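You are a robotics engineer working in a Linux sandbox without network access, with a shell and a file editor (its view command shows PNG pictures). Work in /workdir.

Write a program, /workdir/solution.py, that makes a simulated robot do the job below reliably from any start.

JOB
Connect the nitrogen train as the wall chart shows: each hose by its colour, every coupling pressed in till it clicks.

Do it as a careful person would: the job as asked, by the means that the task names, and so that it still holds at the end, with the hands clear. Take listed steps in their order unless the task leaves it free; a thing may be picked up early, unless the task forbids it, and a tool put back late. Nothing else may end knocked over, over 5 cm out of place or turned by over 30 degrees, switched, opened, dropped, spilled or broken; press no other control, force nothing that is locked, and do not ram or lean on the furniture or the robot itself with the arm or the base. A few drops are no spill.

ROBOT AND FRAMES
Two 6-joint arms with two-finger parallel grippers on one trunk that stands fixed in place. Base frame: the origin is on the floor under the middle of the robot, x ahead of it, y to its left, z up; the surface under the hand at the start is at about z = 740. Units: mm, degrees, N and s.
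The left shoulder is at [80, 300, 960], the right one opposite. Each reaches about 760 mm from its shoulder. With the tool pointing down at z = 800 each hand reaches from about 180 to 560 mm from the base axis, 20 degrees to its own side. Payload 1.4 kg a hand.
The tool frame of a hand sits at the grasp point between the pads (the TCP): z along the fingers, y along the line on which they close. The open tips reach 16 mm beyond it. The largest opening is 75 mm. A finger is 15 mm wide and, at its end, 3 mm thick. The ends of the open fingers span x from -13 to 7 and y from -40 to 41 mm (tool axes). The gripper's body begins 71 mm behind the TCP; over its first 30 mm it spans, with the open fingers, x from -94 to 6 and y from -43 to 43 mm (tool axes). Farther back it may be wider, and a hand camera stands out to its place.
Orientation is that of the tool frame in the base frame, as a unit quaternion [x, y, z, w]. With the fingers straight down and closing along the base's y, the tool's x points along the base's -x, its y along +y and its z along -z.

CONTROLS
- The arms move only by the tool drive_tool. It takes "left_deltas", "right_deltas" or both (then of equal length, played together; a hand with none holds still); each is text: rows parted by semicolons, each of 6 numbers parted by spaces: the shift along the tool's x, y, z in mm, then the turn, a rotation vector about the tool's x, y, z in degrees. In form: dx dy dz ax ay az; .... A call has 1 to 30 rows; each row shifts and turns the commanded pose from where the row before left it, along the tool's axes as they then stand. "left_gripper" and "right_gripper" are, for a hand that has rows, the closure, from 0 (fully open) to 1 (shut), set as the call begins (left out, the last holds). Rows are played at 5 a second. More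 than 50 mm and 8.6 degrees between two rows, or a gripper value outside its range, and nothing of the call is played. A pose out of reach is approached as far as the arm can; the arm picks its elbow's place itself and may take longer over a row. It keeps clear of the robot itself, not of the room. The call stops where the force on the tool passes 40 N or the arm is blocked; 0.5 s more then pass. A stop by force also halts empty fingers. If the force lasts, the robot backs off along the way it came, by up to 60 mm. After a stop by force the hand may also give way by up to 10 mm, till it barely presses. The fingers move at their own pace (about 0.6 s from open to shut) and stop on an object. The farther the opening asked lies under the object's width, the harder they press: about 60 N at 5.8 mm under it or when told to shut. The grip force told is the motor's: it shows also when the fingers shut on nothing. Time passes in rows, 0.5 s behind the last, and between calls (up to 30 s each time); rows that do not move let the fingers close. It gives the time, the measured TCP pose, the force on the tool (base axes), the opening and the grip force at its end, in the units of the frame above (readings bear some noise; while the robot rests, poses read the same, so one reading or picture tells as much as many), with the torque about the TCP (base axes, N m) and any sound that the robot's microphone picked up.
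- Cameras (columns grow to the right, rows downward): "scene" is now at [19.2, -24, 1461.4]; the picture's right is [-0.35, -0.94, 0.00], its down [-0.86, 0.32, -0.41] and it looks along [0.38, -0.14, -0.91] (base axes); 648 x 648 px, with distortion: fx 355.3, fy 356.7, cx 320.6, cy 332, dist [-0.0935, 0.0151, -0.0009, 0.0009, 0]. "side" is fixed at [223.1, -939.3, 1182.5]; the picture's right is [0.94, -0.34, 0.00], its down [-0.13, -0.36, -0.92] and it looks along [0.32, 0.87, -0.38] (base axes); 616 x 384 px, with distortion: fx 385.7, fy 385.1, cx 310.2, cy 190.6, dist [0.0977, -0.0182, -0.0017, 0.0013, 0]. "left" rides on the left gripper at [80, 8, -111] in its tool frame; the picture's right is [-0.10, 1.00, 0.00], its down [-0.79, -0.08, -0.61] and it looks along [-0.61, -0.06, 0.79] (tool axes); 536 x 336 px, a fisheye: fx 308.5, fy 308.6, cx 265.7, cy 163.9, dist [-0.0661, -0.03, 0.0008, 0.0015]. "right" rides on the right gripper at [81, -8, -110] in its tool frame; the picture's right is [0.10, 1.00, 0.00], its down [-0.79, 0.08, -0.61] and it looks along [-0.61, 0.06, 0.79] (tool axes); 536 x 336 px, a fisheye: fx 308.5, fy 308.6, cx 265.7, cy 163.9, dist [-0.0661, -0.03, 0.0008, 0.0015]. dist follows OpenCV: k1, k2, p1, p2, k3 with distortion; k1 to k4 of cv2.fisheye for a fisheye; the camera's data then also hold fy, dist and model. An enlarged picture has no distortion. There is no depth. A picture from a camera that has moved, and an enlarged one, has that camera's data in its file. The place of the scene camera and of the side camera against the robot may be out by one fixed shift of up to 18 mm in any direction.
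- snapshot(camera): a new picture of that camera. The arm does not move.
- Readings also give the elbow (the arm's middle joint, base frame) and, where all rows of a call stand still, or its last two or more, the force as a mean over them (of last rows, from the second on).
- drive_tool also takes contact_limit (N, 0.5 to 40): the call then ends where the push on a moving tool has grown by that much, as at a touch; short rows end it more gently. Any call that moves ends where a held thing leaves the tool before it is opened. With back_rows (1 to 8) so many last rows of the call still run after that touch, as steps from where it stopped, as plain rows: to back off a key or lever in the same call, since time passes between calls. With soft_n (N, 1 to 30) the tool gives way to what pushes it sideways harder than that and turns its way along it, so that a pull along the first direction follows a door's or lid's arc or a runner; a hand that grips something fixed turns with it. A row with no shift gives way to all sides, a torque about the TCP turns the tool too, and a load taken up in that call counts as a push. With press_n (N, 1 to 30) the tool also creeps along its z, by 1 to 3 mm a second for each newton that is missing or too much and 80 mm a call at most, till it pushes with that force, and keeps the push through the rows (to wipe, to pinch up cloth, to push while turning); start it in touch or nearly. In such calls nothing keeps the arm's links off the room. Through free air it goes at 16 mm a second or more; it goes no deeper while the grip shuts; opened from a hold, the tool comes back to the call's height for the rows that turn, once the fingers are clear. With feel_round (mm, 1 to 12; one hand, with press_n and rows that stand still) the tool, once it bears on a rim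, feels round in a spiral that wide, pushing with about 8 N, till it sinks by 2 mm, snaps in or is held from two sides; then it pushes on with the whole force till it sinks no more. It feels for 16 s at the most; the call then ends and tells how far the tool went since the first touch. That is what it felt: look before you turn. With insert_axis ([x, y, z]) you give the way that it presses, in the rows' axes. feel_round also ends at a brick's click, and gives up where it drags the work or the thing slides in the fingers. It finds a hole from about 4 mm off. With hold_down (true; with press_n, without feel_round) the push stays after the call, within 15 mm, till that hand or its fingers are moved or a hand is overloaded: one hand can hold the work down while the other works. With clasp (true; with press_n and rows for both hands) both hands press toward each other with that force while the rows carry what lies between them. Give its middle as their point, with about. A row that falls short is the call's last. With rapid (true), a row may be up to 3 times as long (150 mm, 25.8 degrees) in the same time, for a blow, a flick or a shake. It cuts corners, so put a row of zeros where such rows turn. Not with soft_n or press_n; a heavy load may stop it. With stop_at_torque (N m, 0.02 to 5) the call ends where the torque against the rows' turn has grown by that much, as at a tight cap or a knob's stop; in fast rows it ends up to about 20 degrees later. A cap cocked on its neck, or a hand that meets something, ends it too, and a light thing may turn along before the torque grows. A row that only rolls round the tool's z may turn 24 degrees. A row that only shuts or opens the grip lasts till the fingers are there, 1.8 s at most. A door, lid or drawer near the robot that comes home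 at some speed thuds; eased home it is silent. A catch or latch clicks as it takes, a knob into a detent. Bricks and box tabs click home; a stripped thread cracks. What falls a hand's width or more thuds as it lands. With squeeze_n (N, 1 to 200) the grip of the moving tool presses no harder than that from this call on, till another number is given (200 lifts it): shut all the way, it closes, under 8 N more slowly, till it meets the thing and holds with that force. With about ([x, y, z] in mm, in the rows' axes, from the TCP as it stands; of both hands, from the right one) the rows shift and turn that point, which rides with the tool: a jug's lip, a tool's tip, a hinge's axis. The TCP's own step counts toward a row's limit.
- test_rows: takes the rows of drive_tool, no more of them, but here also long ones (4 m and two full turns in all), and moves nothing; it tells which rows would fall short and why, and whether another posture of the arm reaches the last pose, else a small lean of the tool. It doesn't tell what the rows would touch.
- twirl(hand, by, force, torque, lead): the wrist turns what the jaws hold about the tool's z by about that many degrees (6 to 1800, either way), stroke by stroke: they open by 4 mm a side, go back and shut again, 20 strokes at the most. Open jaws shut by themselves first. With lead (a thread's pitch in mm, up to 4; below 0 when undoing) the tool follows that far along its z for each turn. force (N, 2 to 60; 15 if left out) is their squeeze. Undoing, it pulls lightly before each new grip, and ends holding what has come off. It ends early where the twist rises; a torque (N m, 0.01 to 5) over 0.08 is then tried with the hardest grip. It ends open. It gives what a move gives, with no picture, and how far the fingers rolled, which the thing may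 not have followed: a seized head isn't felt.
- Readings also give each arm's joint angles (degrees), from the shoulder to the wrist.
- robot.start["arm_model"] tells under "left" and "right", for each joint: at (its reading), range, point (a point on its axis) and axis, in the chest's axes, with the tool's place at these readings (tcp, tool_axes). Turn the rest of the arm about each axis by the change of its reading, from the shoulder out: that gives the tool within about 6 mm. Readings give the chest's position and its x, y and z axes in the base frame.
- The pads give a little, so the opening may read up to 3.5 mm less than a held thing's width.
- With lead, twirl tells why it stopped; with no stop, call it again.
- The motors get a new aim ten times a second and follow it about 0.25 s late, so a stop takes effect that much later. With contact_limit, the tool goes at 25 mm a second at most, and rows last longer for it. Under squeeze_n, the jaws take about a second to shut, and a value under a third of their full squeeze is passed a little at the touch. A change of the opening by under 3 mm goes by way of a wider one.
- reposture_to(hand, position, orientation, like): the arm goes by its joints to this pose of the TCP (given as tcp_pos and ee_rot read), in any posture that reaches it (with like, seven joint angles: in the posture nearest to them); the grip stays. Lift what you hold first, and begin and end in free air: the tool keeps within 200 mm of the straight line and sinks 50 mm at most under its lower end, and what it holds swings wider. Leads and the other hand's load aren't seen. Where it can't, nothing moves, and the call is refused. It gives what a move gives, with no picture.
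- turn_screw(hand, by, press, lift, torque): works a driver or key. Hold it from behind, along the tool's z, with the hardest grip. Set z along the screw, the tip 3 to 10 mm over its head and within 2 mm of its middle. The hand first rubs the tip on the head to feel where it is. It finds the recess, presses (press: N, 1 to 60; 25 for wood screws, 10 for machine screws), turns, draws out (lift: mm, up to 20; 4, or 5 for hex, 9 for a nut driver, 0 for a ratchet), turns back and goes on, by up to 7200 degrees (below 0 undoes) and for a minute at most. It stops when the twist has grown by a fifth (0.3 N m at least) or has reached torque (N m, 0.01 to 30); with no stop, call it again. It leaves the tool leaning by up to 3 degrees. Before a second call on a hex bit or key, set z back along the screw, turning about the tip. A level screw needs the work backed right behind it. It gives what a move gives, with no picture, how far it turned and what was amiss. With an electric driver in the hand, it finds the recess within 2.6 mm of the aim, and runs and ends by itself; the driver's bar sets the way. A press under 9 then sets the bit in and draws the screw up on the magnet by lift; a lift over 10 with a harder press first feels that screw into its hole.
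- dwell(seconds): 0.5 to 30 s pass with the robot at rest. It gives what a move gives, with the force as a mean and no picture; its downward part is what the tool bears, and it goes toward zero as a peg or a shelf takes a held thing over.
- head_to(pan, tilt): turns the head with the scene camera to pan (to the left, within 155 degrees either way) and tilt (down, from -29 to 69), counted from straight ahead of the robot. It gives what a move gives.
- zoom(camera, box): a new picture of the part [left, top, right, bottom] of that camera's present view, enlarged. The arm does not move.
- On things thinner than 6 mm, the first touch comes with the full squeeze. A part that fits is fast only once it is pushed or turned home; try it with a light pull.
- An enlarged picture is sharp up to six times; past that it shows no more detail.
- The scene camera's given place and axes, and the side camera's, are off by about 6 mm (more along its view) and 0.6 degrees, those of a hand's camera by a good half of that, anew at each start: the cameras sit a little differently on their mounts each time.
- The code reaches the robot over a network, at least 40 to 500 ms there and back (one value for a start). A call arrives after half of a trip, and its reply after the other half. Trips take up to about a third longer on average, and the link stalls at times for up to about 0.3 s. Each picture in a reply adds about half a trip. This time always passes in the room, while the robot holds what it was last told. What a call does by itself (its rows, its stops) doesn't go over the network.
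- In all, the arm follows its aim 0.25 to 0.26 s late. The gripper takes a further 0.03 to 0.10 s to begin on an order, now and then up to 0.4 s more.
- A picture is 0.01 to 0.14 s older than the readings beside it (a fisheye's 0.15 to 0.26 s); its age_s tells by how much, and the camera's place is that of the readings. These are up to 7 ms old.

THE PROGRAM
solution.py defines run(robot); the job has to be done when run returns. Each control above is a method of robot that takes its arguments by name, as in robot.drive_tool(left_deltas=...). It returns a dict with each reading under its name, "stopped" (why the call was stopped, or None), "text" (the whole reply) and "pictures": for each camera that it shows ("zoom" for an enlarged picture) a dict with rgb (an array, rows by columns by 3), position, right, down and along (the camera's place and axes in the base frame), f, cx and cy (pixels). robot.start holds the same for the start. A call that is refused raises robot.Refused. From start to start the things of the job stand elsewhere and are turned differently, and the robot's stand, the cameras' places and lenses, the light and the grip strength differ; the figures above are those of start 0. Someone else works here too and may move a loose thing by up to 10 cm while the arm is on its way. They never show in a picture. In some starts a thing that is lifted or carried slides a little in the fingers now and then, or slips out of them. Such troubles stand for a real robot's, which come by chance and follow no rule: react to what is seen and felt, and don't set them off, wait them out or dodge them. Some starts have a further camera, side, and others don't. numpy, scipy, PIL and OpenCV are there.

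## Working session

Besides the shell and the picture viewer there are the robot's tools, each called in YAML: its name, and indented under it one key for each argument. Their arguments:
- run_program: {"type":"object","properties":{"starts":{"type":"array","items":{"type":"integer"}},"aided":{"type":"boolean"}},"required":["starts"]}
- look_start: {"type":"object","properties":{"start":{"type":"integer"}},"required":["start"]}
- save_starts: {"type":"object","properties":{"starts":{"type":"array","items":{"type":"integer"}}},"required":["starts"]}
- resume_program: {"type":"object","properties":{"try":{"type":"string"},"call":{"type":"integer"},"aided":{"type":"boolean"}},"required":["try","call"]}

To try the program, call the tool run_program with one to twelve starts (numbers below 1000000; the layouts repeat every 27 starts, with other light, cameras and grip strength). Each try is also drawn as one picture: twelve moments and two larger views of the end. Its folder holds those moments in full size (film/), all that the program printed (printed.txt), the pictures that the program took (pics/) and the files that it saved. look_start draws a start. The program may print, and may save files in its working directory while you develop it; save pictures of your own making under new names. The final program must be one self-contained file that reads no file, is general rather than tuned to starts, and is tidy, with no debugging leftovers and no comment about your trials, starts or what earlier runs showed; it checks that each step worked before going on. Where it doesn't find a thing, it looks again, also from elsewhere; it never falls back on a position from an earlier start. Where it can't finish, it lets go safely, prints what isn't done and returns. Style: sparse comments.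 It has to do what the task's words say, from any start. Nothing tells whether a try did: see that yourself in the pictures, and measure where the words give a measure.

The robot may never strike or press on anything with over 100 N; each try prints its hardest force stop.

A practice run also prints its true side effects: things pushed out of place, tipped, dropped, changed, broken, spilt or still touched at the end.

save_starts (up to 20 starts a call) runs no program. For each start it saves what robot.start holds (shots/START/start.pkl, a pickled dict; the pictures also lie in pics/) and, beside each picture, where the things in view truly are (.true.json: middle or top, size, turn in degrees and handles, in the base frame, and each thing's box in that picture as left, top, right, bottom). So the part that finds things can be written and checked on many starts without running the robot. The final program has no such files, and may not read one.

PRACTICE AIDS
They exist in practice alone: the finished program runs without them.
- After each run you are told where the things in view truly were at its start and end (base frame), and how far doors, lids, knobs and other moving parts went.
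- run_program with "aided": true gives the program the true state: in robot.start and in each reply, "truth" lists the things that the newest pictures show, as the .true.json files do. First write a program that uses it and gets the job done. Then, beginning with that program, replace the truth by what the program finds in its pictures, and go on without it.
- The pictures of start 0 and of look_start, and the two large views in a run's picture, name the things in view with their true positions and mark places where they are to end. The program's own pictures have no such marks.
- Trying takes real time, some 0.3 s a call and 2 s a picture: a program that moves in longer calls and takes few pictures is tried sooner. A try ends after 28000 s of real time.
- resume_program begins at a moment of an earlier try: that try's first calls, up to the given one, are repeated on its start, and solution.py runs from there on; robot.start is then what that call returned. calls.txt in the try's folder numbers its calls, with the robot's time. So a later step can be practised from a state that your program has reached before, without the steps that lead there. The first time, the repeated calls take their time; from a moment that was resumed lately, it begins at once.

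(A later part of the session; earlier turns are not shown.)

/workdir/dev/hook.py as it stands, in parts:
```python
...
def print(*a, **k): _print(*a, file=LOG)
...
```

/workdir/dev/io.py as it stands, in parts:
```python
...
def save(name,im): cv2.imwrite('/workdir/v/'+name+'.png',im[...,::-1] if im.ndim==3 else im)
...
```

View /workdir/runs/050_start1019/film.png

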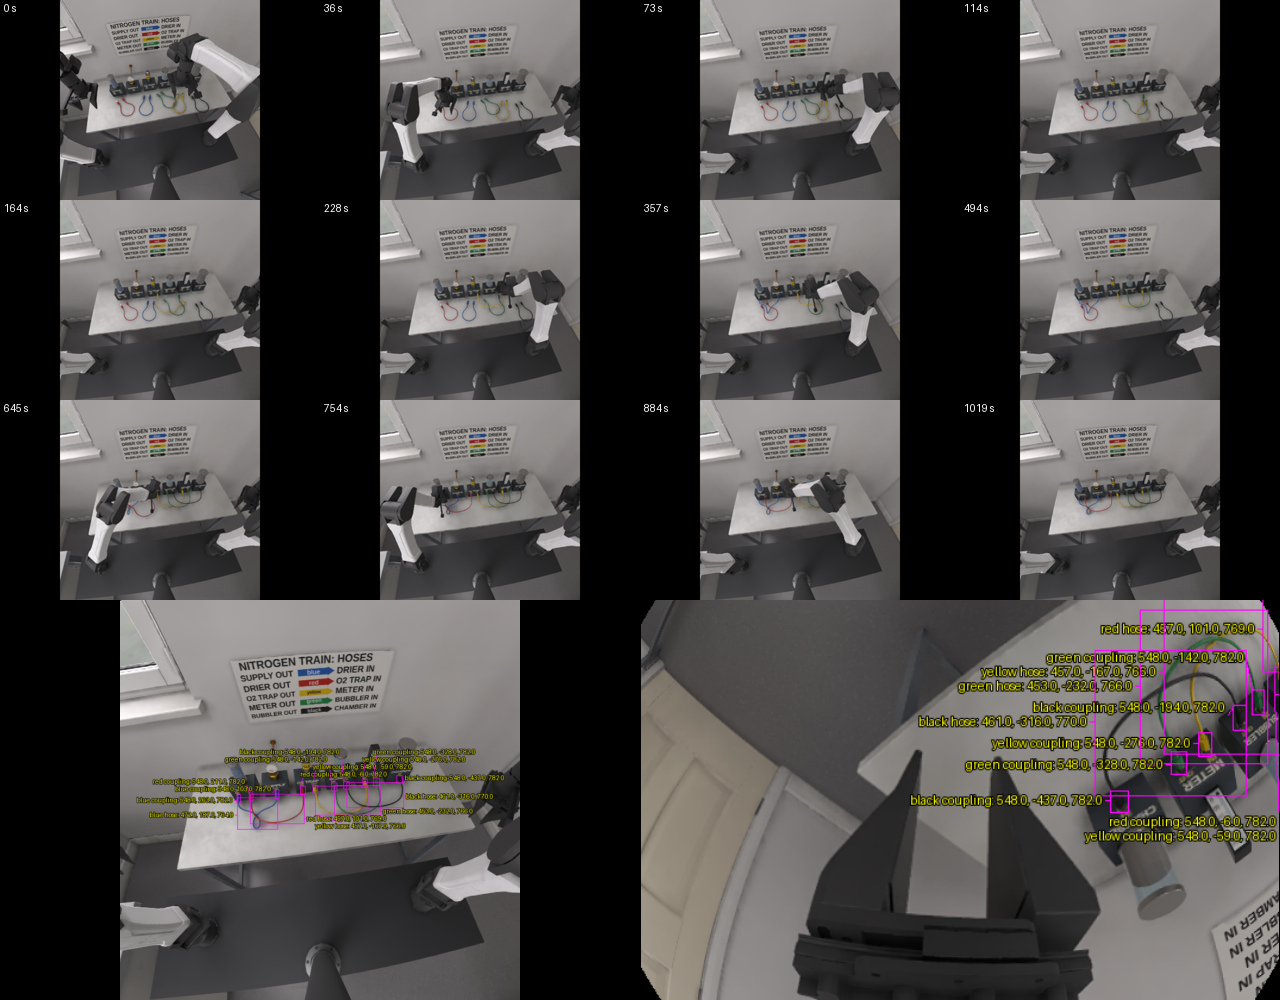

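```bash
cd /workdir && grep -nE "DEV|pickle|truth|open\(" solution.py; wc -l solution.py; md5sum solution.py dev/solution_051.py
```

```text
1781 solution.py
c55fd8ed6020e594b39bb4ec9f33719e  solution.py
c55fd8ed6020e594b39bb4ec9f33719e  dev/solution_051.py
```

run_program:
  starts: [1043,1046,1024,1025,1026,1027,1028,1029,1030,1031,1032,1033]

```text
start 1043: the program ran to its end; ended at 1044 s after 629 calls; force stops 0; side effects: none; picture: runs/051_start1043/film.png
truly, at the start (base frame, mm): blue hose middle [331.0, 63.0, 743.0]; blue coupling middle [433.0, 86.0, 747.0], turned -91.0 degrees; blue coupling middle [432.0, 36.0, 747.0], turned -91.0 degrees; red hose middle [348.0, 283.0, 743.0]; red coupling middle [451.0, 304.0, 747.0], turned -92.0 degrees; red coupling middle [449.0, 254.0, 747.0], turned -92.0 degrees; yellow hose middle [338.0, -154.0, 746.0]; yellow coupling middle [435.0, -144.0, 748.0], turned -97.0 degrees; yellow coupling middle [441.0, -170.0, 747.0], turned -87.0 degrees; green hose middle [297.0, -128.0, 745.0]; green coupling middle [356.0, -37.0, 747.0], turned -44.0 degrees; green coupling middle [368.0, -67.0, 747.0], turned -34.0 degrees; black hose middle [242.0, -373.0, 743.0]; black coupling middle [322.0, -305.0, 747.0], turned -63.0 degrees; black coupling middle [344.0, -349.0, 747.0], turned -63.0 degrees
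truly, at the end (base frame, mm): blue hose middle [400.0, 232.0, 764.0]; blue coupling middle [498.0, 313.0, 782.0], turned -89.0 degrees; blue coupling middle [498.0, 153.0, 782.0], turned -90.0 degrees; red hose middle [406.0, 152.0, 769.0]; red coupling middle [498.0, 261.0, 782.0], turned -88.0 degrees; red coupling middle [498.0, 44.0, 782.0], turned -91.0 degrees; yellow hose middle [408.0, -108.0, 766.0]; yellow coupling middle [498.0, -9.0, 782.0], turned -89.0 degrees; yellow coupling middle [498.0, -226.0, 782.0], turned -91.0 degrees; green hose middle [426.0, -173.0, 770.0]; green coupling middle [498.0, -278.0, 782.0], turned -91.0 degrees; green coupling middle [498.0, -92.0, 782.0], turned -89.0 degrees; black hose middle [411.0, -265.0, 774.0]; black coupling middle [498.0, -144.0, 782.0], turned -88.0 degrees; black coupling middle [498.0, -387.0, 782.0], turned -91.0 degrees
Done: every coupling has clicked into the port that the chart names.

start 1046: the program ran to its end; ended at 680 s after 494 calls; force stops 0; side effects: none; picture: runs/051_start1046/film.png
truly, at the start (base frame, mm): blue hose middle [397.0, 27.0, 743.0]; blue coupling middle [501.0, 29.0, 747.0], turned -103.0 degrees; blue coupling middle [491.0, -20.0, 747.0], turned -103.0 degrees; red hose middle [419.0, 177.0, 743.0]; red coupling middle [493.0, 252.0, 747.0], turned -59.0 degrees; red coupling middle [519.0, 209.0, 747.0], turned -59.0 degrees; yellow hose middle [362.0, -237.0, 745.0]; yellow coupling middle [456.0, -254.0, 747.0], turned -116.0 degrees; yellow coupling middle [455.0, -296.0, 747.0], turned -112.0 degrees; green hose middle [418.0, -162.0, 746.0]; green coupling middle [496.0, -90.0, 747.0], turned -59.0 degrees; green coupling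 middle [512.0, -126.0, 748.0], turned -56.0 degrees; black hose middle [326.0, -416.0, 743.0]; black coupling middle [420.0, -369.0, 747.0], turned -77.0 degrees; black coupling middle [431.0, -418.0, 747.0], turned -77.0 degrees
truly, at the end (base frame, mm): blue hose middle [450.0, 183.0, 764.0]; blue coupling middle [548.0, 263.0, 782.0], turned -89.0 degrees; blue coupling middle [548.0, 103.0, 781.0], turned -91.0 degrees; red hose middle [456.0, 103.0, 769.0]; red coupling middle [548.0, 211.0, 782.0], turned -89.0 degrees; red coupling middle [548.0, -6.0, 782.0], turned -91.0 degrees; yellow hose middle [457.0, -167.0, 766.0]; yellow coupling middle [548.0, -59.0, 782.0], turned -89.0 degrees; yellow coupling middle [548.0, -276.0, 782.0], turned -91.0 degrees; green hose middle [453.0, -232.0, 766.0]; green coupling middle [548.0, -142.0, 782.0], turned -90.0 degrees; green coupling middle [548.0, -328.0, 782.0], turned -91.0 degrees; black hose middle [461.0, -316.0, 770.0]; black coupling middle [548.0, -194.0, 782.0], turned -88.0 degrees; black coupling middle [548.0, -437.0, 782.0], turned -91.0 degrees
Done: every coupling has clicked into the port that the chart names.

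start 1024: the program ran to its end; ended at 645 s after 464 calls; force stops 0; side effects: none; picture: runs/051_start1024/film.png
truly, at the start (base frame, mm): blue hose middle [373.0, 80.0, 747.0]; blue coupling middle [480.0, 61.0, 748.0], turned -112.0 degrees; blue coupling middle [455.0, 28.0, 747.0], turned -106.0 degrees; red hose middle [368.0, 124.0, 743.0]; red coupling middle [446.0, 195.0, 747.0], turned -61.0 degrees; red coupling middle [470.0, 151.0, 747.0], turned -61.0 degrees; yellow hose middle [326.0, -212.0, 743.0]; yellow coupling middle [400.0, -187.0, 747.0], turned -52.0 degrees; yellow coupling middle [431.0, -227.0, 747.0], turned -52.0 degrees; green hose middle [369.0, -90.0, 743.0]; green coupling middle [449.0, -22.0, 747.0], turned -64.0 degrees; green coupling middle [471.0, -67.0, 747.0], turned -64.0 degrees; black hose middle [274.0, -286.0, 743.0]; black coupling middle [378.0, -281.0, 747.0], turned -102.0 degrees; black coupling middle [368.0, -330.0, 747.0], turned -102.0 degrees
truly, at the end (base frame, mm): blue hose middle [400.0, 234.0, 764.0]; blue coupling middle [498.0, 313.0, 782.0], turned -90.0 degrees; blue coupling middle [498.0, 153.0, 781.0], turned -91.0 degrees; red hose middle [407.0, 153.0, 767.0]; red coupling middle [498.0, 261.0, 782.0], turned -89.0 degrees; red coupling middle [498.0, 44.0, 782.0], turned -91.0 degrees; yellow hose middle [409.0, -108.0, 763.0]; yellow coupling middle [498.0, -9.0, 782.0], turned -89.0 degrees; yellow coupling middle [498.0, -226.0, 782.0], turned -91.0 degrees; green hose middle [405.0, -179.0, 761.0]; green coupling middle [498.0, -92.0, 782.0], turned -90.0 degrees; green coupling middle [498.0, -278.0, 782.0], turned -90.0 degrees; black hose middle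 [411.0, -264.0, 770.0]; black coupling middle [498.0, -144.0, 782.0], turned -89.0 degrees; black coupling middle [498.0, -387.0, 782.0], turned -92.0 degrees; funnel middle [-10.0, 790.0, 962.0], turned -160.0 degrees
Done: every coupling has clicked into the port that the chart names.

start 1025: the program ran to its end; ended at 876 s after 545 calls; force stops 0; side effects: none; picture: runs/051_start1025/film.png
truly, at the start (base frame, mm): blue hose middle [280.0, 99.0, 743.0]; blue coupling middle [376.0, 141.0, 747.0], turned -80.0 degrees; blue coupling middle [384.0, 92.0, 747.0], turned -80.0 degrees; red hose middle [233.0, 253.0, 743.0]; red coupling middle [337.0, 260.0, 747.0], turned -100.0 degrees; red coupling middle [329.0, 210.0, 747.0], turned -100.0 degrees; yellow hose middle [305.0, -93.0, 747.0]; yellow coupling middle [406.0, -129.0, 748.0], turned -122.0 degrees; yellow coupling middle [376.0, -163.0, 747.0], turned -119.0 degrees; green hose middle [301.0, -80.0, 743.0]; green coupling middle [363.0, 0.0, 747.0], turned -55.0 degrees; green coupling middle [408.0, -43.0, 747.0], turned -58.0 degrees; black hose middle [331.0, -253.0, 743.0]; black coupling middle [435.0, -240.0, 747.0], turned -97.0 degrees; black coupling middle [429.0, -289.0, 747.0], turned -96.0 degrees
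truly, at the end (base frame, mm): blue hose middle [350.0, 233.0, 765.0]; blue coupling middle [448.0, 313.0, 782.0], turned -90.0 degrees; blue coupling middle [448.0, 153.0, 782.0], turned -90.0 degrees; red hose middle [356.0, 153.0, 769.0]; red coupling middle [448.0, 261.0, 782.0], turned -90.0 degrees; red coupling middle [448.0, 44.0, 782.0], turned -91.0 degrees; yellow hose middle [357.0, -117.0, 765.0]; yellow coupling middle [448.0, -9.0, 782.0], turned -89.0 degrees; yellow coupling middle [448.0, -226.0, 782.0], turned -91.0 degrees; green hose middle [352.0, -185.0, 767.0]; green coupling middle [448.0, -92.0, 782.0], turned -90.0 degrees; green coupling middle [448.0, -278.0, 782.0], turned -91.0 degrees; black hose middle [365.0, -268.0, 759.0]; black coupling middle [448.0, -144.0, 781.0], turned -88.0 degrees; black coupling middle [448.0, -387.0, 782.0], turned -91.0 degrees; funnel middle [-60.0, 790.0, 962.0], turned -160.0 degrees
the fingers missed the green coupling; trying again
Done: every coupling has clicked into the port that the chart names.

start 1026: the program ran to its end; ended at 696 s after 447 calls; force stops 0; side effects: none; picture: runs/051_start1026/film.png
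truly, at the start (base frame, mm): blue hose middle [230.0, 51.0, 743.0]; blue coupling middle [332.0, 77.0, 747.0], turned -90.0 degrees; blue coupling middle [332.0, 27.0, 747.0], turned -89.0 degrees; red hose middle [329.0, 166.0, 743.0]; red coupling middle [434.0, 165.0, 747.0], turned -105.0 degrees; red coupling middle [421.0, 116.0, 747.0], turned -105.0 degrees; yellow hose middle [261.0, -318.0, 743.0]; yellow coupling middle [346.0, -256.0, 747.0], turned -68.0 degrees; yellow coupling middle [364.0, -303.0, 747.0], turned -68.0 degrees; green hose middle [301.0, -46.0, 743.0]; green coupling middle [404.0, -68.0, 747.0], turned -116.0 degrees; green coupling middle [381.0, -113.0, 747.0], turned -116.0 degrees; black hose middle [287.0, -476.0, 743.0]; black coupling middle [366.0, -407.0, 747.0], turned -63.0 degrees; black coupling middle [389.0, -452.0, 747.0], turned -62.0 degrees
truly, at the end (base frame, mm): blue hose middle [350.0, 133.0, 764.0]; blue coupling middle [448.0, 213.0, 782.0], turned -90.0 degrees; blue coupling middle [448.0, 53.0, 782.0], turned -90.0 degrees; red hose middle [356.0, 53.0, 768.0]; red coupling middle [448.0, 161.0, 782.0], turned -89.0 degrees; red coupling middle [448.0, -56.0, 782.0], turned -92.0 degrees; yellow hose middle [357.0, -219.0, 768.0]; yellow coupling middle [448.0, -109.0, 782.0], turned -89.0 degrees; yellow coupling middle [448.0, -326.0, 782.0], turned -90.0 degrees; green hose middle [353.0, -284.0, 764.0]; green coupling middle [448.0, -192.0, 782.0], turned -90.0 degrees; green coupling middle [448.0, -378.0, 782.0], turned -91.0 degrees; black hose middle [361.0, -366.0, 771.0]; black coupling middle [448.0, -244.0, 782.0], turned -88.0 degrees; black coupling middle [448.0, -487.0, 782.0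], turned -91.0 degrees; funnel middle [-60.0, 690.0, 962.0], turned -160.0 degrees
the left arm: stopped in row 1 (left hand): the held thing left the tool; the commanded pose is now the measured one; trying again
Done: every coupling has clicked into the port that the chart names.

start 1027: the program ran to its end; ended at 783 s after 532 calls; force stops 0; side effects: none; picture: runs/051_start1027/film.png
truly, at the start (base frame, mm): blue hose middle [350.0, 27.0, 745.0]; blue coupling middle [427.0, 89.0, 747.0], turned -67.0 degrees; blue coupling middle [457.0, 52.0, 748.0], turned -66.0 degrees; red hose middle [377.0, 196.0, 743.0]; red coupling middle [457.0, 264.0, 747.0], turned -64.0 degrees; red coupling middle [479.0, 220.0, 747.0], turned -63.0 degrees; yellow hose middle [317.0, -224.0, 743.0]; yellow coupling middle [419.0, -212.0, 747.0], turned -98.0 degrees; yellow coupling middle [418.0, -262.0, 747.0], turned -99.0 degrees; green hose middle [354.0, 9.0, 745.0]; green coupling middle [463.0, -26.0, 747.0], turned -117.0 degrees; green coupling middle [412.0, -75.0, 747.0], turned -129.0 degrees; black hose middle [343.0, -354.0, 743.0]; black coupling middle [452.0, -347.0, 747.0], turned -98.0 degrees; black coupling middle [436.0, -394.0, 747.0], turned -99.0 degrees
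truly, at the end (base frame, mm): blue hose middle [400.0, 233.0, 764.0]; blue coupling middle [498.0, 313.0, 782.0], turned -89.0 degrees; blue coupling middle [498.0, 153.0, 782.0], turned -90.0 degrees; red hose middle [406.0, 153.0, 769.0]; red coupling middle [498.0, 261.0, 782.0], turned -89.0 degrees; red coupling middle [498.0, 44.0, 782.0], turned -92.0 degrees; yellow hose middle [407.0, -117.0, 766.0]; yellow coupling middle [498.0, -9.0, 782.0], turned -89.0 degrees; yellow coupling middle [498.0, -226.0, 782.0], turned -91.0 degrees; green hose middle [403.0, -182.0, 766.0]; green coupling middle [499.0, -92.0, 782.0], turned -90.0 degrees; green coupling middle [498.0, -278.0, 781.0], turned -92.0 degrees; black hose middle [411.0, -266.0, 771.0]; black coupling middle [498.0, -144.0, 782.0], turned -88.0 degrees; black coupling middle [498.0, -387.0, 782.0], turned -91.0 degrees; funnel middle [-10.0, 790.0, 962.0], turned -160.0 degrees
the right arm: stopped in row 1 (right hand): the held thing left the tool; the commanded pose is now the measured one; trying again
Done: every coupling has clicked into the port that the chart names.

start 1028: the program ran to its end; ended at 671 s after 468 calls; force stops 1, the hardest at 40 N; side effects: none; picture: runs/051_start1028/film.png
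truly, at the start (base frame, mm): blue hose middle [327.0, 83.0, 745.0]; blue coupling middle [396.0, 156.0, 747.0], turned -58.0 degrees; blue coupling middle [428.0, 121.0, 748.0], turned -57.0 degrees; red hose middle [303.0, 301.0, 743.0]; red coupling middle [408.0, 306.0, 747.0], turned -101.0 degrees; red coupling middle [399.0, 257.0, 747.0], turned -101.0 degrees; yellow hose middle [363.0, -130.0, 743.0]; yellow coupling middle [461.0, -90.0, 747.0], turned -82.0 degrees; yellow coupling middle [468.0, -140.0, 747.0], turned -82.0 degrees; green hose middle [327.0, 68.0, 745.0]; green coupling middle [447.0, 36.0, 747.0], turned -115.0 degrees; green coupling middle [349.0, -47.0, 747.0], turned -153.0 degrees; black hose middle [243.0, -331.0, 743.0]; black coupling middle [334.0, -280.0, 747.0], turned -74.0 degrees; black coupling middle [348.0, -328.0, 747.0], turned -74.0 degrees
truly, at the end (base frame, mm): blue hose middle [400.0, 283.0, 765.0]; blue coupling middle [498.0, 363.0, 782.0], turned -90.0 degrees; blue coupling middle [498.0, 203.0, 782.0], turned -90.0 degrees; red hose middle [406.0, 203.0, 770.0]; red coupling middle [498.0, 311.0, 782.0], turned -90.0 degrees; red coupling middle [498.0, 94.0, 782.0], turned -91.0 degrees; yellow hose middle [407.0, -68.0, 766.0]; yellow coupling middle [498.0, 41.0, 782.0], turned -88.0 degrees; yellow coupling middle [498.0, -176.0, 782.0], turned -90.0 degrees; green hose middle [404.0, -138.0, 760.0]; green coupling middle [498.0, -42.0, 781.0], turned -89.0 degrees; green coupling middle [498.0, -228.0, 782.0], turned -91.0 degrees; black hose middle [411.0, -216.0, 770.0]; black coupling middle [498.0, -94.0, 782.0], turned -89.0 degrees; black coupling middle [498.0, -337.0, 782.0], turned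 -91.0 degrees
Done: every coupling has clicked into the port that the chart names.

start 1029: the program ran to its end; ended at 756 s after 551 calls; force stops 0; side effects: none; picture: runs/051_start1029/film.png
truly, at the start (base frame, mm): blue hose middle [305.0, 141.0, 743.0]; blue coupling middle [405.0, 113.0, 747.0], turned -120.0 degrees; blue coupling middle [381.0, 69.0, 747.0], turned -120.0 degrees; red hose middle [378.0, 168.0, 748.0]; red coupling middle [485.0, 167.0, 747.0], turned -99.0 degrees; red coupling middle [477.0, 118.0, 747.0], turned -99.0 degrees; yellow hose middle [266.0, -275.0, 743.0]; yellow coupling middle [366.0, -244.0, 747.0], turned -87.0 degrees; yellow coupling middle [369.0, -294.0, 747.0], turned -87.0 degrees; green hose middle [350.0, 2.0, 743.0]; green coupling middle [455.0, -1.0, 747.0], turned -106.0 degrees; green coupling middle [441.0, -50.0, 747.0], turned -106.0 degrees; black hose middle [269.0, -393.0, 743.0]; black coupling middle [373.0, -382.0, 747.0], turned -98.0 degrees; black coupling middle [367.0, -432.0, 747.0], turned -98.0 degrees
truly, at the end (base frame, mm): blue hose middle [399.0, 182.0, 768.0]; blue coupling middle [498.0, 263.0, 782.0], turned -90.0 degrees; blue coupling middle [498.0, 103.0, 782.0], turned -90.0 degrees; red hose middle [404.0, 104.0, 770.0]; red coupling middle [498.0, 211.0, 782.0], turned -89.0 degrees; red coupling middle [498.0, -6.0, 782.0], turned -90.0 degrees; yellow hose middle [407.0, -169.0, 765.0]; yellow coupling middle [498.0, -59.0, 782.0], turned -89.0 degrees; yellow coupling middle [498.0, -276.0, 782.0], turned -91.0 degrees; green hose middle [404.0, -235.0, 761.0]; green coupling middle [498.0, -142.0, 782.0], turned -89.0 degrees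; green coupling middle [498.0, -328.0, 782.0], turned -91.0 degrees; black hose middle [412.0, -316.0, 770.0]; black coupling middle [498.0, -194.0, 782.0], turned -89.0 degrees; black coupling middle [498.0, -437.0, 782.0], turned -91.0 degrees
the right arm: stopped in row 2 (right hand): the held thing left the tool; the commanded pose is now the measured one; trying again
Done: every coupling has clicked into the port that the chart names.

start 1030: the program ran to its end; ended at 764 s after 510 calls; force stops 0; side effects: none; picture: runs/051_start1030/film.png
truly, at the start (base frame, mm): blue hose middle [260.0, 145.0, 745.0]; blue coupling middle [333.0, 218.0, 747.0], turned -61.0 degrees; blue coupling middle [370.0, 166.0, 747.0], turned -69.0 degrees; red hose middle [298.0, 308.0, 743.0]; red coupling middle [384.0, 368.0, 747.0], turned -69.0 degrees; red coupling middle [402.0, 321.0, 747.0], turned -69.0 degrees; yellow hose middle [333.0, -121.0, 743.0]; yellow coupling middle [437.0, -139.0, 747.0], turned -114.0 degrees; yellow coupling middle [417.0, -185.0, 747.0], turned -114.0 degrees; green hose middle [241.0, 110.0, 745.0]; green coupling middle [334.0, 57.0, 748.0], turned -131.0 degrees; green coupling middle [300.0, 29.0, 747.0], turned -129.0 degrees; black hose middle [282.0, -317.0, 743.0]; black coupling middle [383.0, -289.0, 747.0], turned -89.0 degrees; black coupling middle [384.0, -339.0, 747.0], turned -89.0 degrees
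truly, at the end (base frame, mm): blue hose middle [353.0, 271.0, 759.0]; blue coupling middle [448.0, 363.0, 782.0], turned -90.0 degrees; blue coupling middle [448.0, 202.0, 782.0], turned -90.0 degrees; red hose middle [357.0, 203.0, 768.0]; red coupling middle [448.0, 311.0, 782.0], turned -89.0 degrees; red coupling middle [448.0, 94.0, 782.0], turned -91.0 degrees; yellow hose middle [357.0, -68.0, 767.0]; yellow coupling middle [448.0, 41.0, 782.0], turned -89.0 degrees; yellow coupling middle [448.0, -176.0, 782.0], turned -91.0 degrees; green hose middle [353.0, -135.0, 763.0]; green coupling middle [448.0, -42.0, 782.0], turned -89.0 degrees; green coupling middle [448.0, -228.0, 782.0], turned -91.0 degrees; black hose middle [361.0, -217.0, 771.0]; black coupling middle [448.0, -94.0, 782.0], turned -88.0 degrees; black coupling middle [448.0, -337.0, 782.0], turned -90.0 degrees
the fingers missed the red coupling; trying again
Done: every coupling has clicked into the port that the chart names.

start 1031: the program ran to its end; ended at 812 s after 553 calls; force stops 0; side effects: none; picture: runs/051_start1031/film.png
truly, at the start (base frame, mm): blue hose middle [391.0, 27.0, 743.0]; blue coupling middle [483.0, 76.0, 747.0], turned -76.0 degrees; blue coupling middle [495.0, 27.0, 747.0], turned -76.0 degrees; red hose middle [370.0, 266.0, 743.0]; red coupling middle [465.0, 222.0, 747.0], turned -129.0 degrees; red coupling middle [433.0, 183.0, 747.0], turned -129.0 degrees; yellow hose middle [430.0, -153.0, 749.0]; yellow coupling middle [534.0, -183.0, 747.0], turned -125.0 degrees; yellow coupling middle [505.0, -224.0, 747.0], turned -125.0 degrees; green hose middle [381.0, -140.0, 743.0]; green coupling middle [454.0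, -65.0, 747.0], turned -58.0 degrees; green coupling middle [481.0, -107.0, 747.0], turned -58.0 degrees; black hose middle [420.0, -291.0, 743.0]; black coupling middle [524.0, -278.0, 747.0], turned -97.0 degrees; black coupling middle [518.0, -327.0, 747.0], turned -97.0 degrees
truly, at the end (base frame, mm): blue hose middle [458.0, 159.0, 766.0]; blue coupling middle [548.0, 263.0, 782.0], turned -89.0 degrees; blue coupling middle [548.0, 102.0, 782.0], turned -89.0 degrees; red hose middle [457.0, 112.0, 767.0]; red coupling middle [548.0, 211.0, 782.0], turned -89.0 degrees; red coupling middle [548.0, -6.0, 782.0], turned -92.0 degrees; yellow hose middle [456.0, -170.0, 766.0]; yellow coupling middle [548.0, -59.0, 782.0], turned -89.0 degrees; yellow coupling middle [548.0, -276.0, 782.0], turned -92.0 degrees; green hose middle [460.0, -255.0, 771.0]; green coupling middle [548.0, -142.0, 782.0], turned -89.0 degrees; green coupling middle [548.0, -328.0, 782.0], turned -91.0 degrees; black hose middle [463.0, -303.0, 769.0]; black coupling middle [548.0, -194.0, 781.0], turned -89.0 degrees; black coupling middle [548.0, -437.0, 782.0], turned -91.0 degrees
the hose is caught; trying again
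Done: every coupling has clicked into the port that the chart names.

start 1032: the program ran to its end; ended at 715 s after 515 calls; force stops 0; side effects: none; picture: runs/051_start1032/film.png
truly, at the start (base frame, mm): blue hose middle [335.0, 160.0, 751.0]; blue coupling middle [425.0, 221.0, 747.0], turned -69.0 degrees; blue coupling middle [443.0, 174.0, 747.0], turned -69.0 degrees; red hose middle [318.0, 322.0, 743.0]; red coupling middle [399.0, 389.0, 747.0], turned -64.0 degrees; red coupling middle [420.0, 344.0, 747.0], turned -64.0 degrees; yellow hose middle [240.0, -107.0, 745.0]; yellow coupling middle [339.0, -62.0, 747.0], turned -77.0 degrees; yellow coupling middle [339.0, -111.0, 748.0], turned -78.0 degrees; green hose middle [263.0, 145.0, 743.0]; green coupling middle [364.0, 115.0, 747.0], turned -121.0 degrees; green coupling middle [338.0, 72.0, 747.0], turned -121.0 degrees; black hose middle [297.0, -179.0, 743.0]; black coupling middle [393.0, -220.0, 747.0], turned -127.0 degrees; black coupling middle [363.0, -260.0, 747.0], turned -127.0 degrees
truly, at the end (base frame, mm): blue hose middle [404.0, 310.0, 764.0]; blue coupling middle [498.0, 413.0, 782.0], turned -89.0 degrees; blue coupling middle [498.0, 252.0, 781.0], turned -89.0 degrees; red hose middle [409.0, 265.0, 770.0]; red coupling middle [498.0, 362.0, 781.0], turned -90.0 degrees; red coupling middle [498.0, 144.0, 782.0], turned -91.0 degrees; yellow hose middle [407.0, -16.0, 767.0]; yellow coupling middle [498.0, 91.0, 782.0], turned -89.0 degrees; yellow coupling middle [498.0, -126.0, 782.0], turned -91.0 degrees; green hose middle [403.0, -85.0, 763.0]; green coupling middle [498.0, 8.0, 782.0], turned -89.0 degrees; green coupling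 middle [498.0, -178.0, 782.0], turned -91.0 degrees; black hose middle [411.0, -166.0, 771.0]; black coupling middle [498.0, -44.0, 782.0], turned -88.0 degrees; black coupling middle [498.0, -287.0, 782.0], turned -91.0 degrees
Done: every coupling has clicked into the port that the chart names.

start 1033: the program ran to its end; ended at 780 s after 526 calls; force stops 0; side effects: none; picture: runs/051_start1033/film.png
truly, at the start (base frame, mm): blue hose middle [259.0, 55.0, 743.0]; blue coupling middle [325.0, 136.0, 747.0], turned -53.0 degrees; blue coupling middle [355.0, 96.0, 747.0], turned -53.0 degrees; red hose middle [279.0, 330.0, 743.0]; red coupling middle [380.0, 304.0, 747.0], turned -118.0 degrees; red coupling middle [356.0, 260.0, 747.0], turned -118.0 degrees; yellow hose middle [232.0, -233.0, 747.0]; yellow coupling middle [306.0, -173.0, 747.0], turned -68.0 degrees; yellow coupling middle [343.0, -206.0, 748.0], turned -67.0 degrees; green hose middle [304.0, -50.0, 743.0]; green coupling middle [379.0, 22.0, 747.0], turned -60.0 degrees; green coupling middle [405.0, -21.0, 747.0], turned -60.0 degrees; black hose middle [229.0, -264.0, 743.0]; black coupling middle [334.0, -283.0, 747.0], turned -114.0 degrees; black coupling middle [308.0, -330.0, 747.0], turned -114.0 degrees
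truly, at the end (base frame, mm): blue hose middle [358.0, 209.0, 766.0]; blue coupling middle [448.0, 313.0, 782.0], turned -89.0 degrees; blue coupling middle [448.0, 152.0, 782.0], turned -90.0 degrees; red hose middle [357.0, 162.0, 767.0]; red coupling middle [448.0, 261.0, 782.0], turned -89.0 degrees; red coupling middle [448.0, 44.0, 782.0], turned -91.0 degrees; yellow hose middle [357.0, -120.0, 767.0]; yellow coupling middle [448.0, -9.0, 782.0], turned -89.0 degrees; yellow coupling middle [448.0, -226.0, 782.0], turned -91.0 degrees; green hose middle [360.0, -203.0, 766.0]; green coupling middle [448.0, -92.0, 782.0], turned -89.0 degrees; green coupling middle [448.0, -279.0, 782.0], turned -90.0 degrees; black hose middle [362.0, -254.0, 770.0]; black coupling middle [448.0, -144.0, 782.0], turned -88.0 degrees; black coupling middle [448.0, -387.0, 782.0], turned -93.0 degrees; funnel middle [-60.0, 790.0, 962.0], turned -160.0 degrees
Done: every coupling has clicked into the port that the chart names.
```

```bash
cd /workdir; md5sum solution.py dev/solution_051.py; grep -n "#" solution.py; grep -nE "^(import|from) " solution.py; python3 -m pyflakes solution.py; ls runs/051_start1028 | head; grep -niE "stop|force" runs/051_start1028/calls.txt | head; python3 - <<'EOF'
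from PIL import Image, ImageDraw
import glob
S=[1043,1046,1024,1025,1026,1027,1028,1029,1030,1031,1032,1033]
out=Image.new('RGB',(4*480,3*400))
for i,s in enumerate(S):
    f=sorted(glob.glob(f'runs/051_start{s}/film/*'))
    if i==0: print(f)
    g=[x for x in f if x.endswith(('png','jpg'))]
    im=Image.open(g[11]).convert('RGB'); w,h=im.size
    im=im.crop((0,int(h*.1),w,int(h*.93))).resize((480,400)); ImageDraw.Draw(im).text((5,5),str(s),fill=(255,255,0))
    out.paste(im,(i%4*480,i//4*400))
out.save('v/final.png')
EOF
```

```text
c55fd8ed6020e594b39bb4ec9f33719e  solution.py
c55fd8ed6020e594b39bb4ec9f33719e  dev/solution_051.py
395:            # Black shows well against the ring and the bench, but hardly against the face.
1128:                # Leaning fingers scoop a hose up from behind, but ride over it from in front.
1389:            # An end that rests on a hose is gripped askew, so it is better laid flat first.
1424:ASKEW = 11.5  # A first touch this deep means that the coupling has shifted in the fingers.
1456:            # The push is eased off within the call, as a call that ends in it counts as blocked.
1503:MISHAPS = (Trouble, ValueError, IndexError, cv2.error)  # An odd picture can also upset the numerics.
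1661:            # The hose of a second end comes down from its port and lifts the coupling's rear.
7:from collections import Counter
8:from contextlib import suppress
9:from dataclasses import dataclass
10:from functools import cache, partial
11:from itertools import combinations, islice, permutations, product
13:import cv2
14:import numpy as np
15:from scipy import ndimage
16:from scipy.optimize import least_squares, linear_sum_assignment
17:from scipy.spatial.transform import Rotation
calls.txt
film
film.png
pics
printed.txt
solution.py
['runs/051_start1043/film/00_0s.png', 'runs/051_start1043/film/01_32s.png', 'runs/051_start1043/film/02_70s.png', 'runs/051_start1043/film/03_125s.png', 'runs/051_start1043/film/04_181s.png', 'runs/051_start1043/film/05_254s.png', 'runs/051_start1043/film/06_350s.png', 'runs/051_start1043/film/07_486s.png', 'runs/051_start1043/film/08_635s.png', 'runs/051_start1043/film/09_784s.png', 'runs/051_start1043/film/10_919s.png', 'runs/051_start1043/film/11_1044s.png']
python3.13: No module named pyflakes
```

View /workdir/runs/051_start1028/film.png

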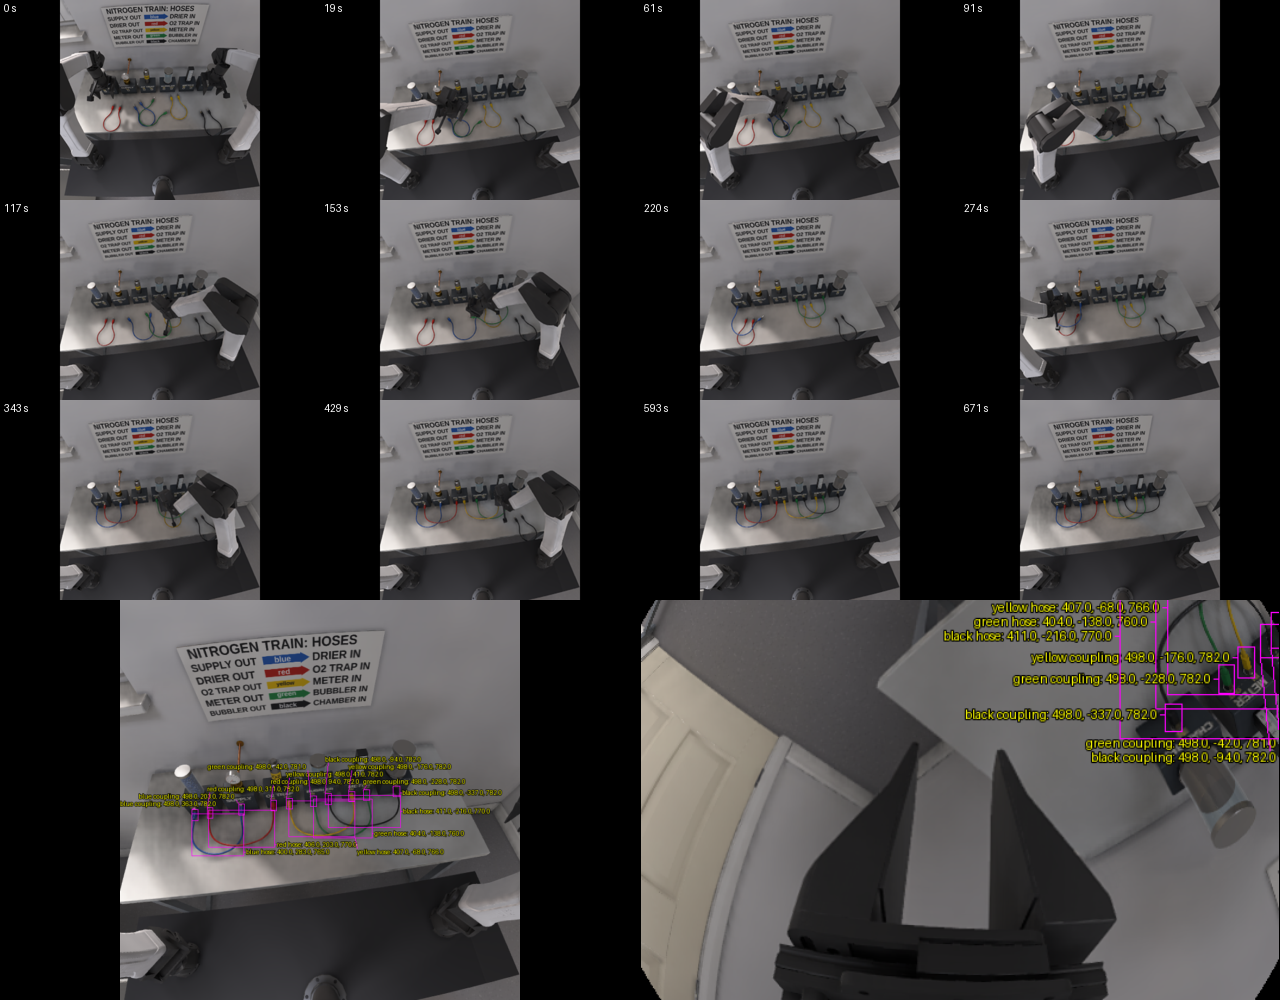

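View /workdir/v/final.png

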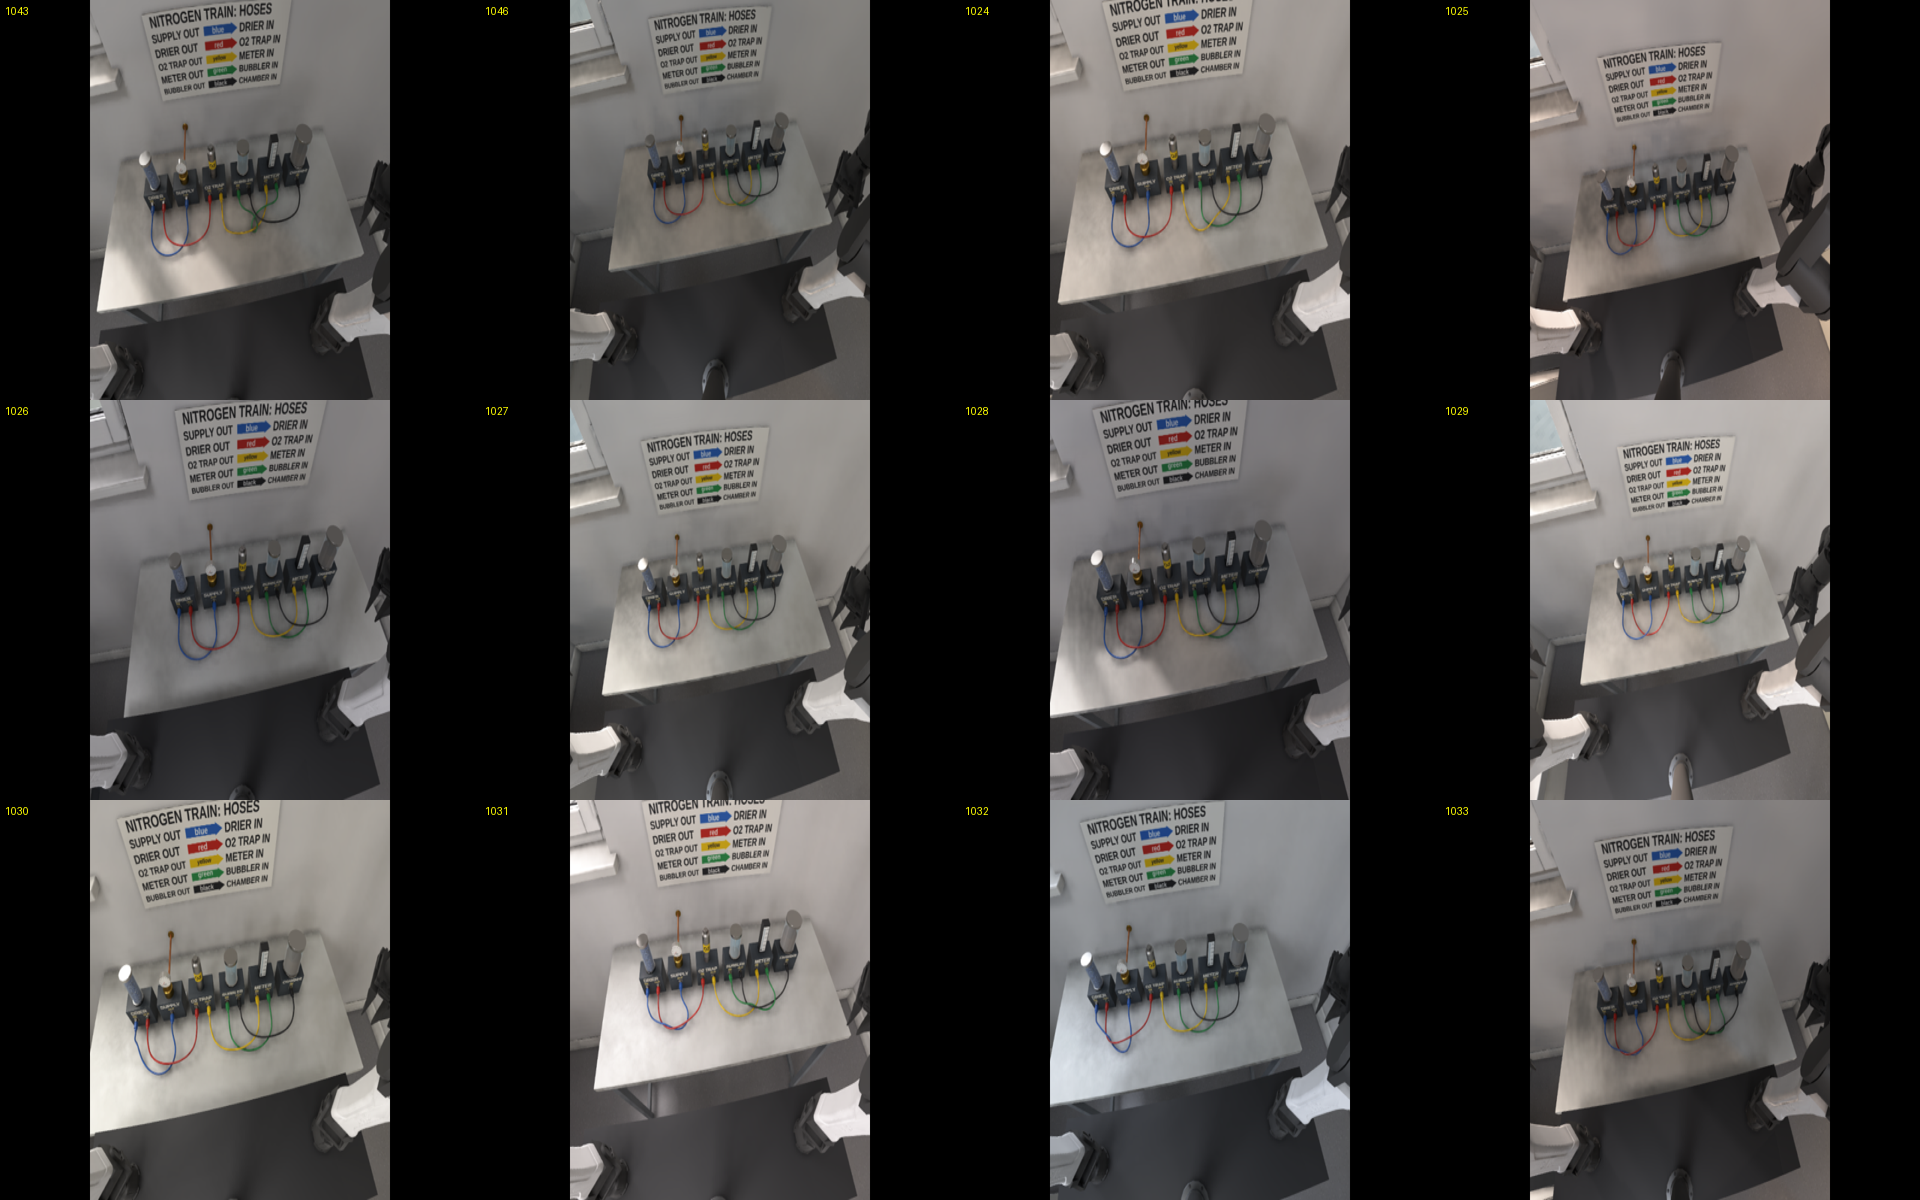

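```bash
cd /workdir && cat runs/051_start1028/printed.txt; head -5 runs/051_start1028/calls.txt | cut -c1-200; cmp solution.py runs/051_start1028/solution.py && echo same; for s in 1043 1046 1024 1025 1026 1027 1028 1029 1030 1031 1032 1033; do echo "$s: $(grep -v '^truly' runs/051_start$s/printed.txt | cut -c1-90 | tr '\n' '|')"; done; head -8 solution.py
```

```text
Done: every coupling has clicked into the port that the chart names.
1 2.4 s drive_tool
2 3.2 s reposture_to
3 5.6 s drive_tool
4 6.4 s reposture_to
5 7.6 s head_to
same
1043: Done: every coupling has clicked into the port that the chart names.|
1046: Done: every coupling has clicked into the port that the chart names.|
1024: Done: every coupling has clicked into the port that the chart names.|
1025: the fingers missed the green coupling; trying again|Done: every coupling has clicked into the port that the chart names.|
1026: the left arm: stopped in row 1 (left hand): the held thing left the tool; the commanded po|Done: every coupling has clicked into the port that the chart names.|
1027: the right arm: stopped in row 1 (right hand): the held thing left the tool; the commanded |Done: every coupling has clicked into the port that the chart names.|
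1028: Done: every coupling has clicked into the port that the chart names.|
1029: the right arm: stopped in row 2 (right hand): the held thing left the tool; the commanded |Done: every coupling has clicked into the port that the chart names.|
1030: the fingers missed the red coupling; trying again|Done: every coupling has clicked into the port that the chart names.|
1031: the hose is caught; trying again|Done: every coupling has clicked into the port that the chart names.|
1032: Done: every coupling has clicked into the port that the chart names.|
1033: Done: every coupling has clicked into the port that the chart names.|
"""Connects the nitrogen train's hoses as the wall chart shows.

The head camera finds the ports and reads the chart, and each arm calibrates itself on the port rings. Then, look by
look, one coupling is moved or plugged in till it clicks. Lengths are in mm, angles in degrees, poses 4 x 4 matrices.
"""

from collections import Counter
from contextlib import suppress
```

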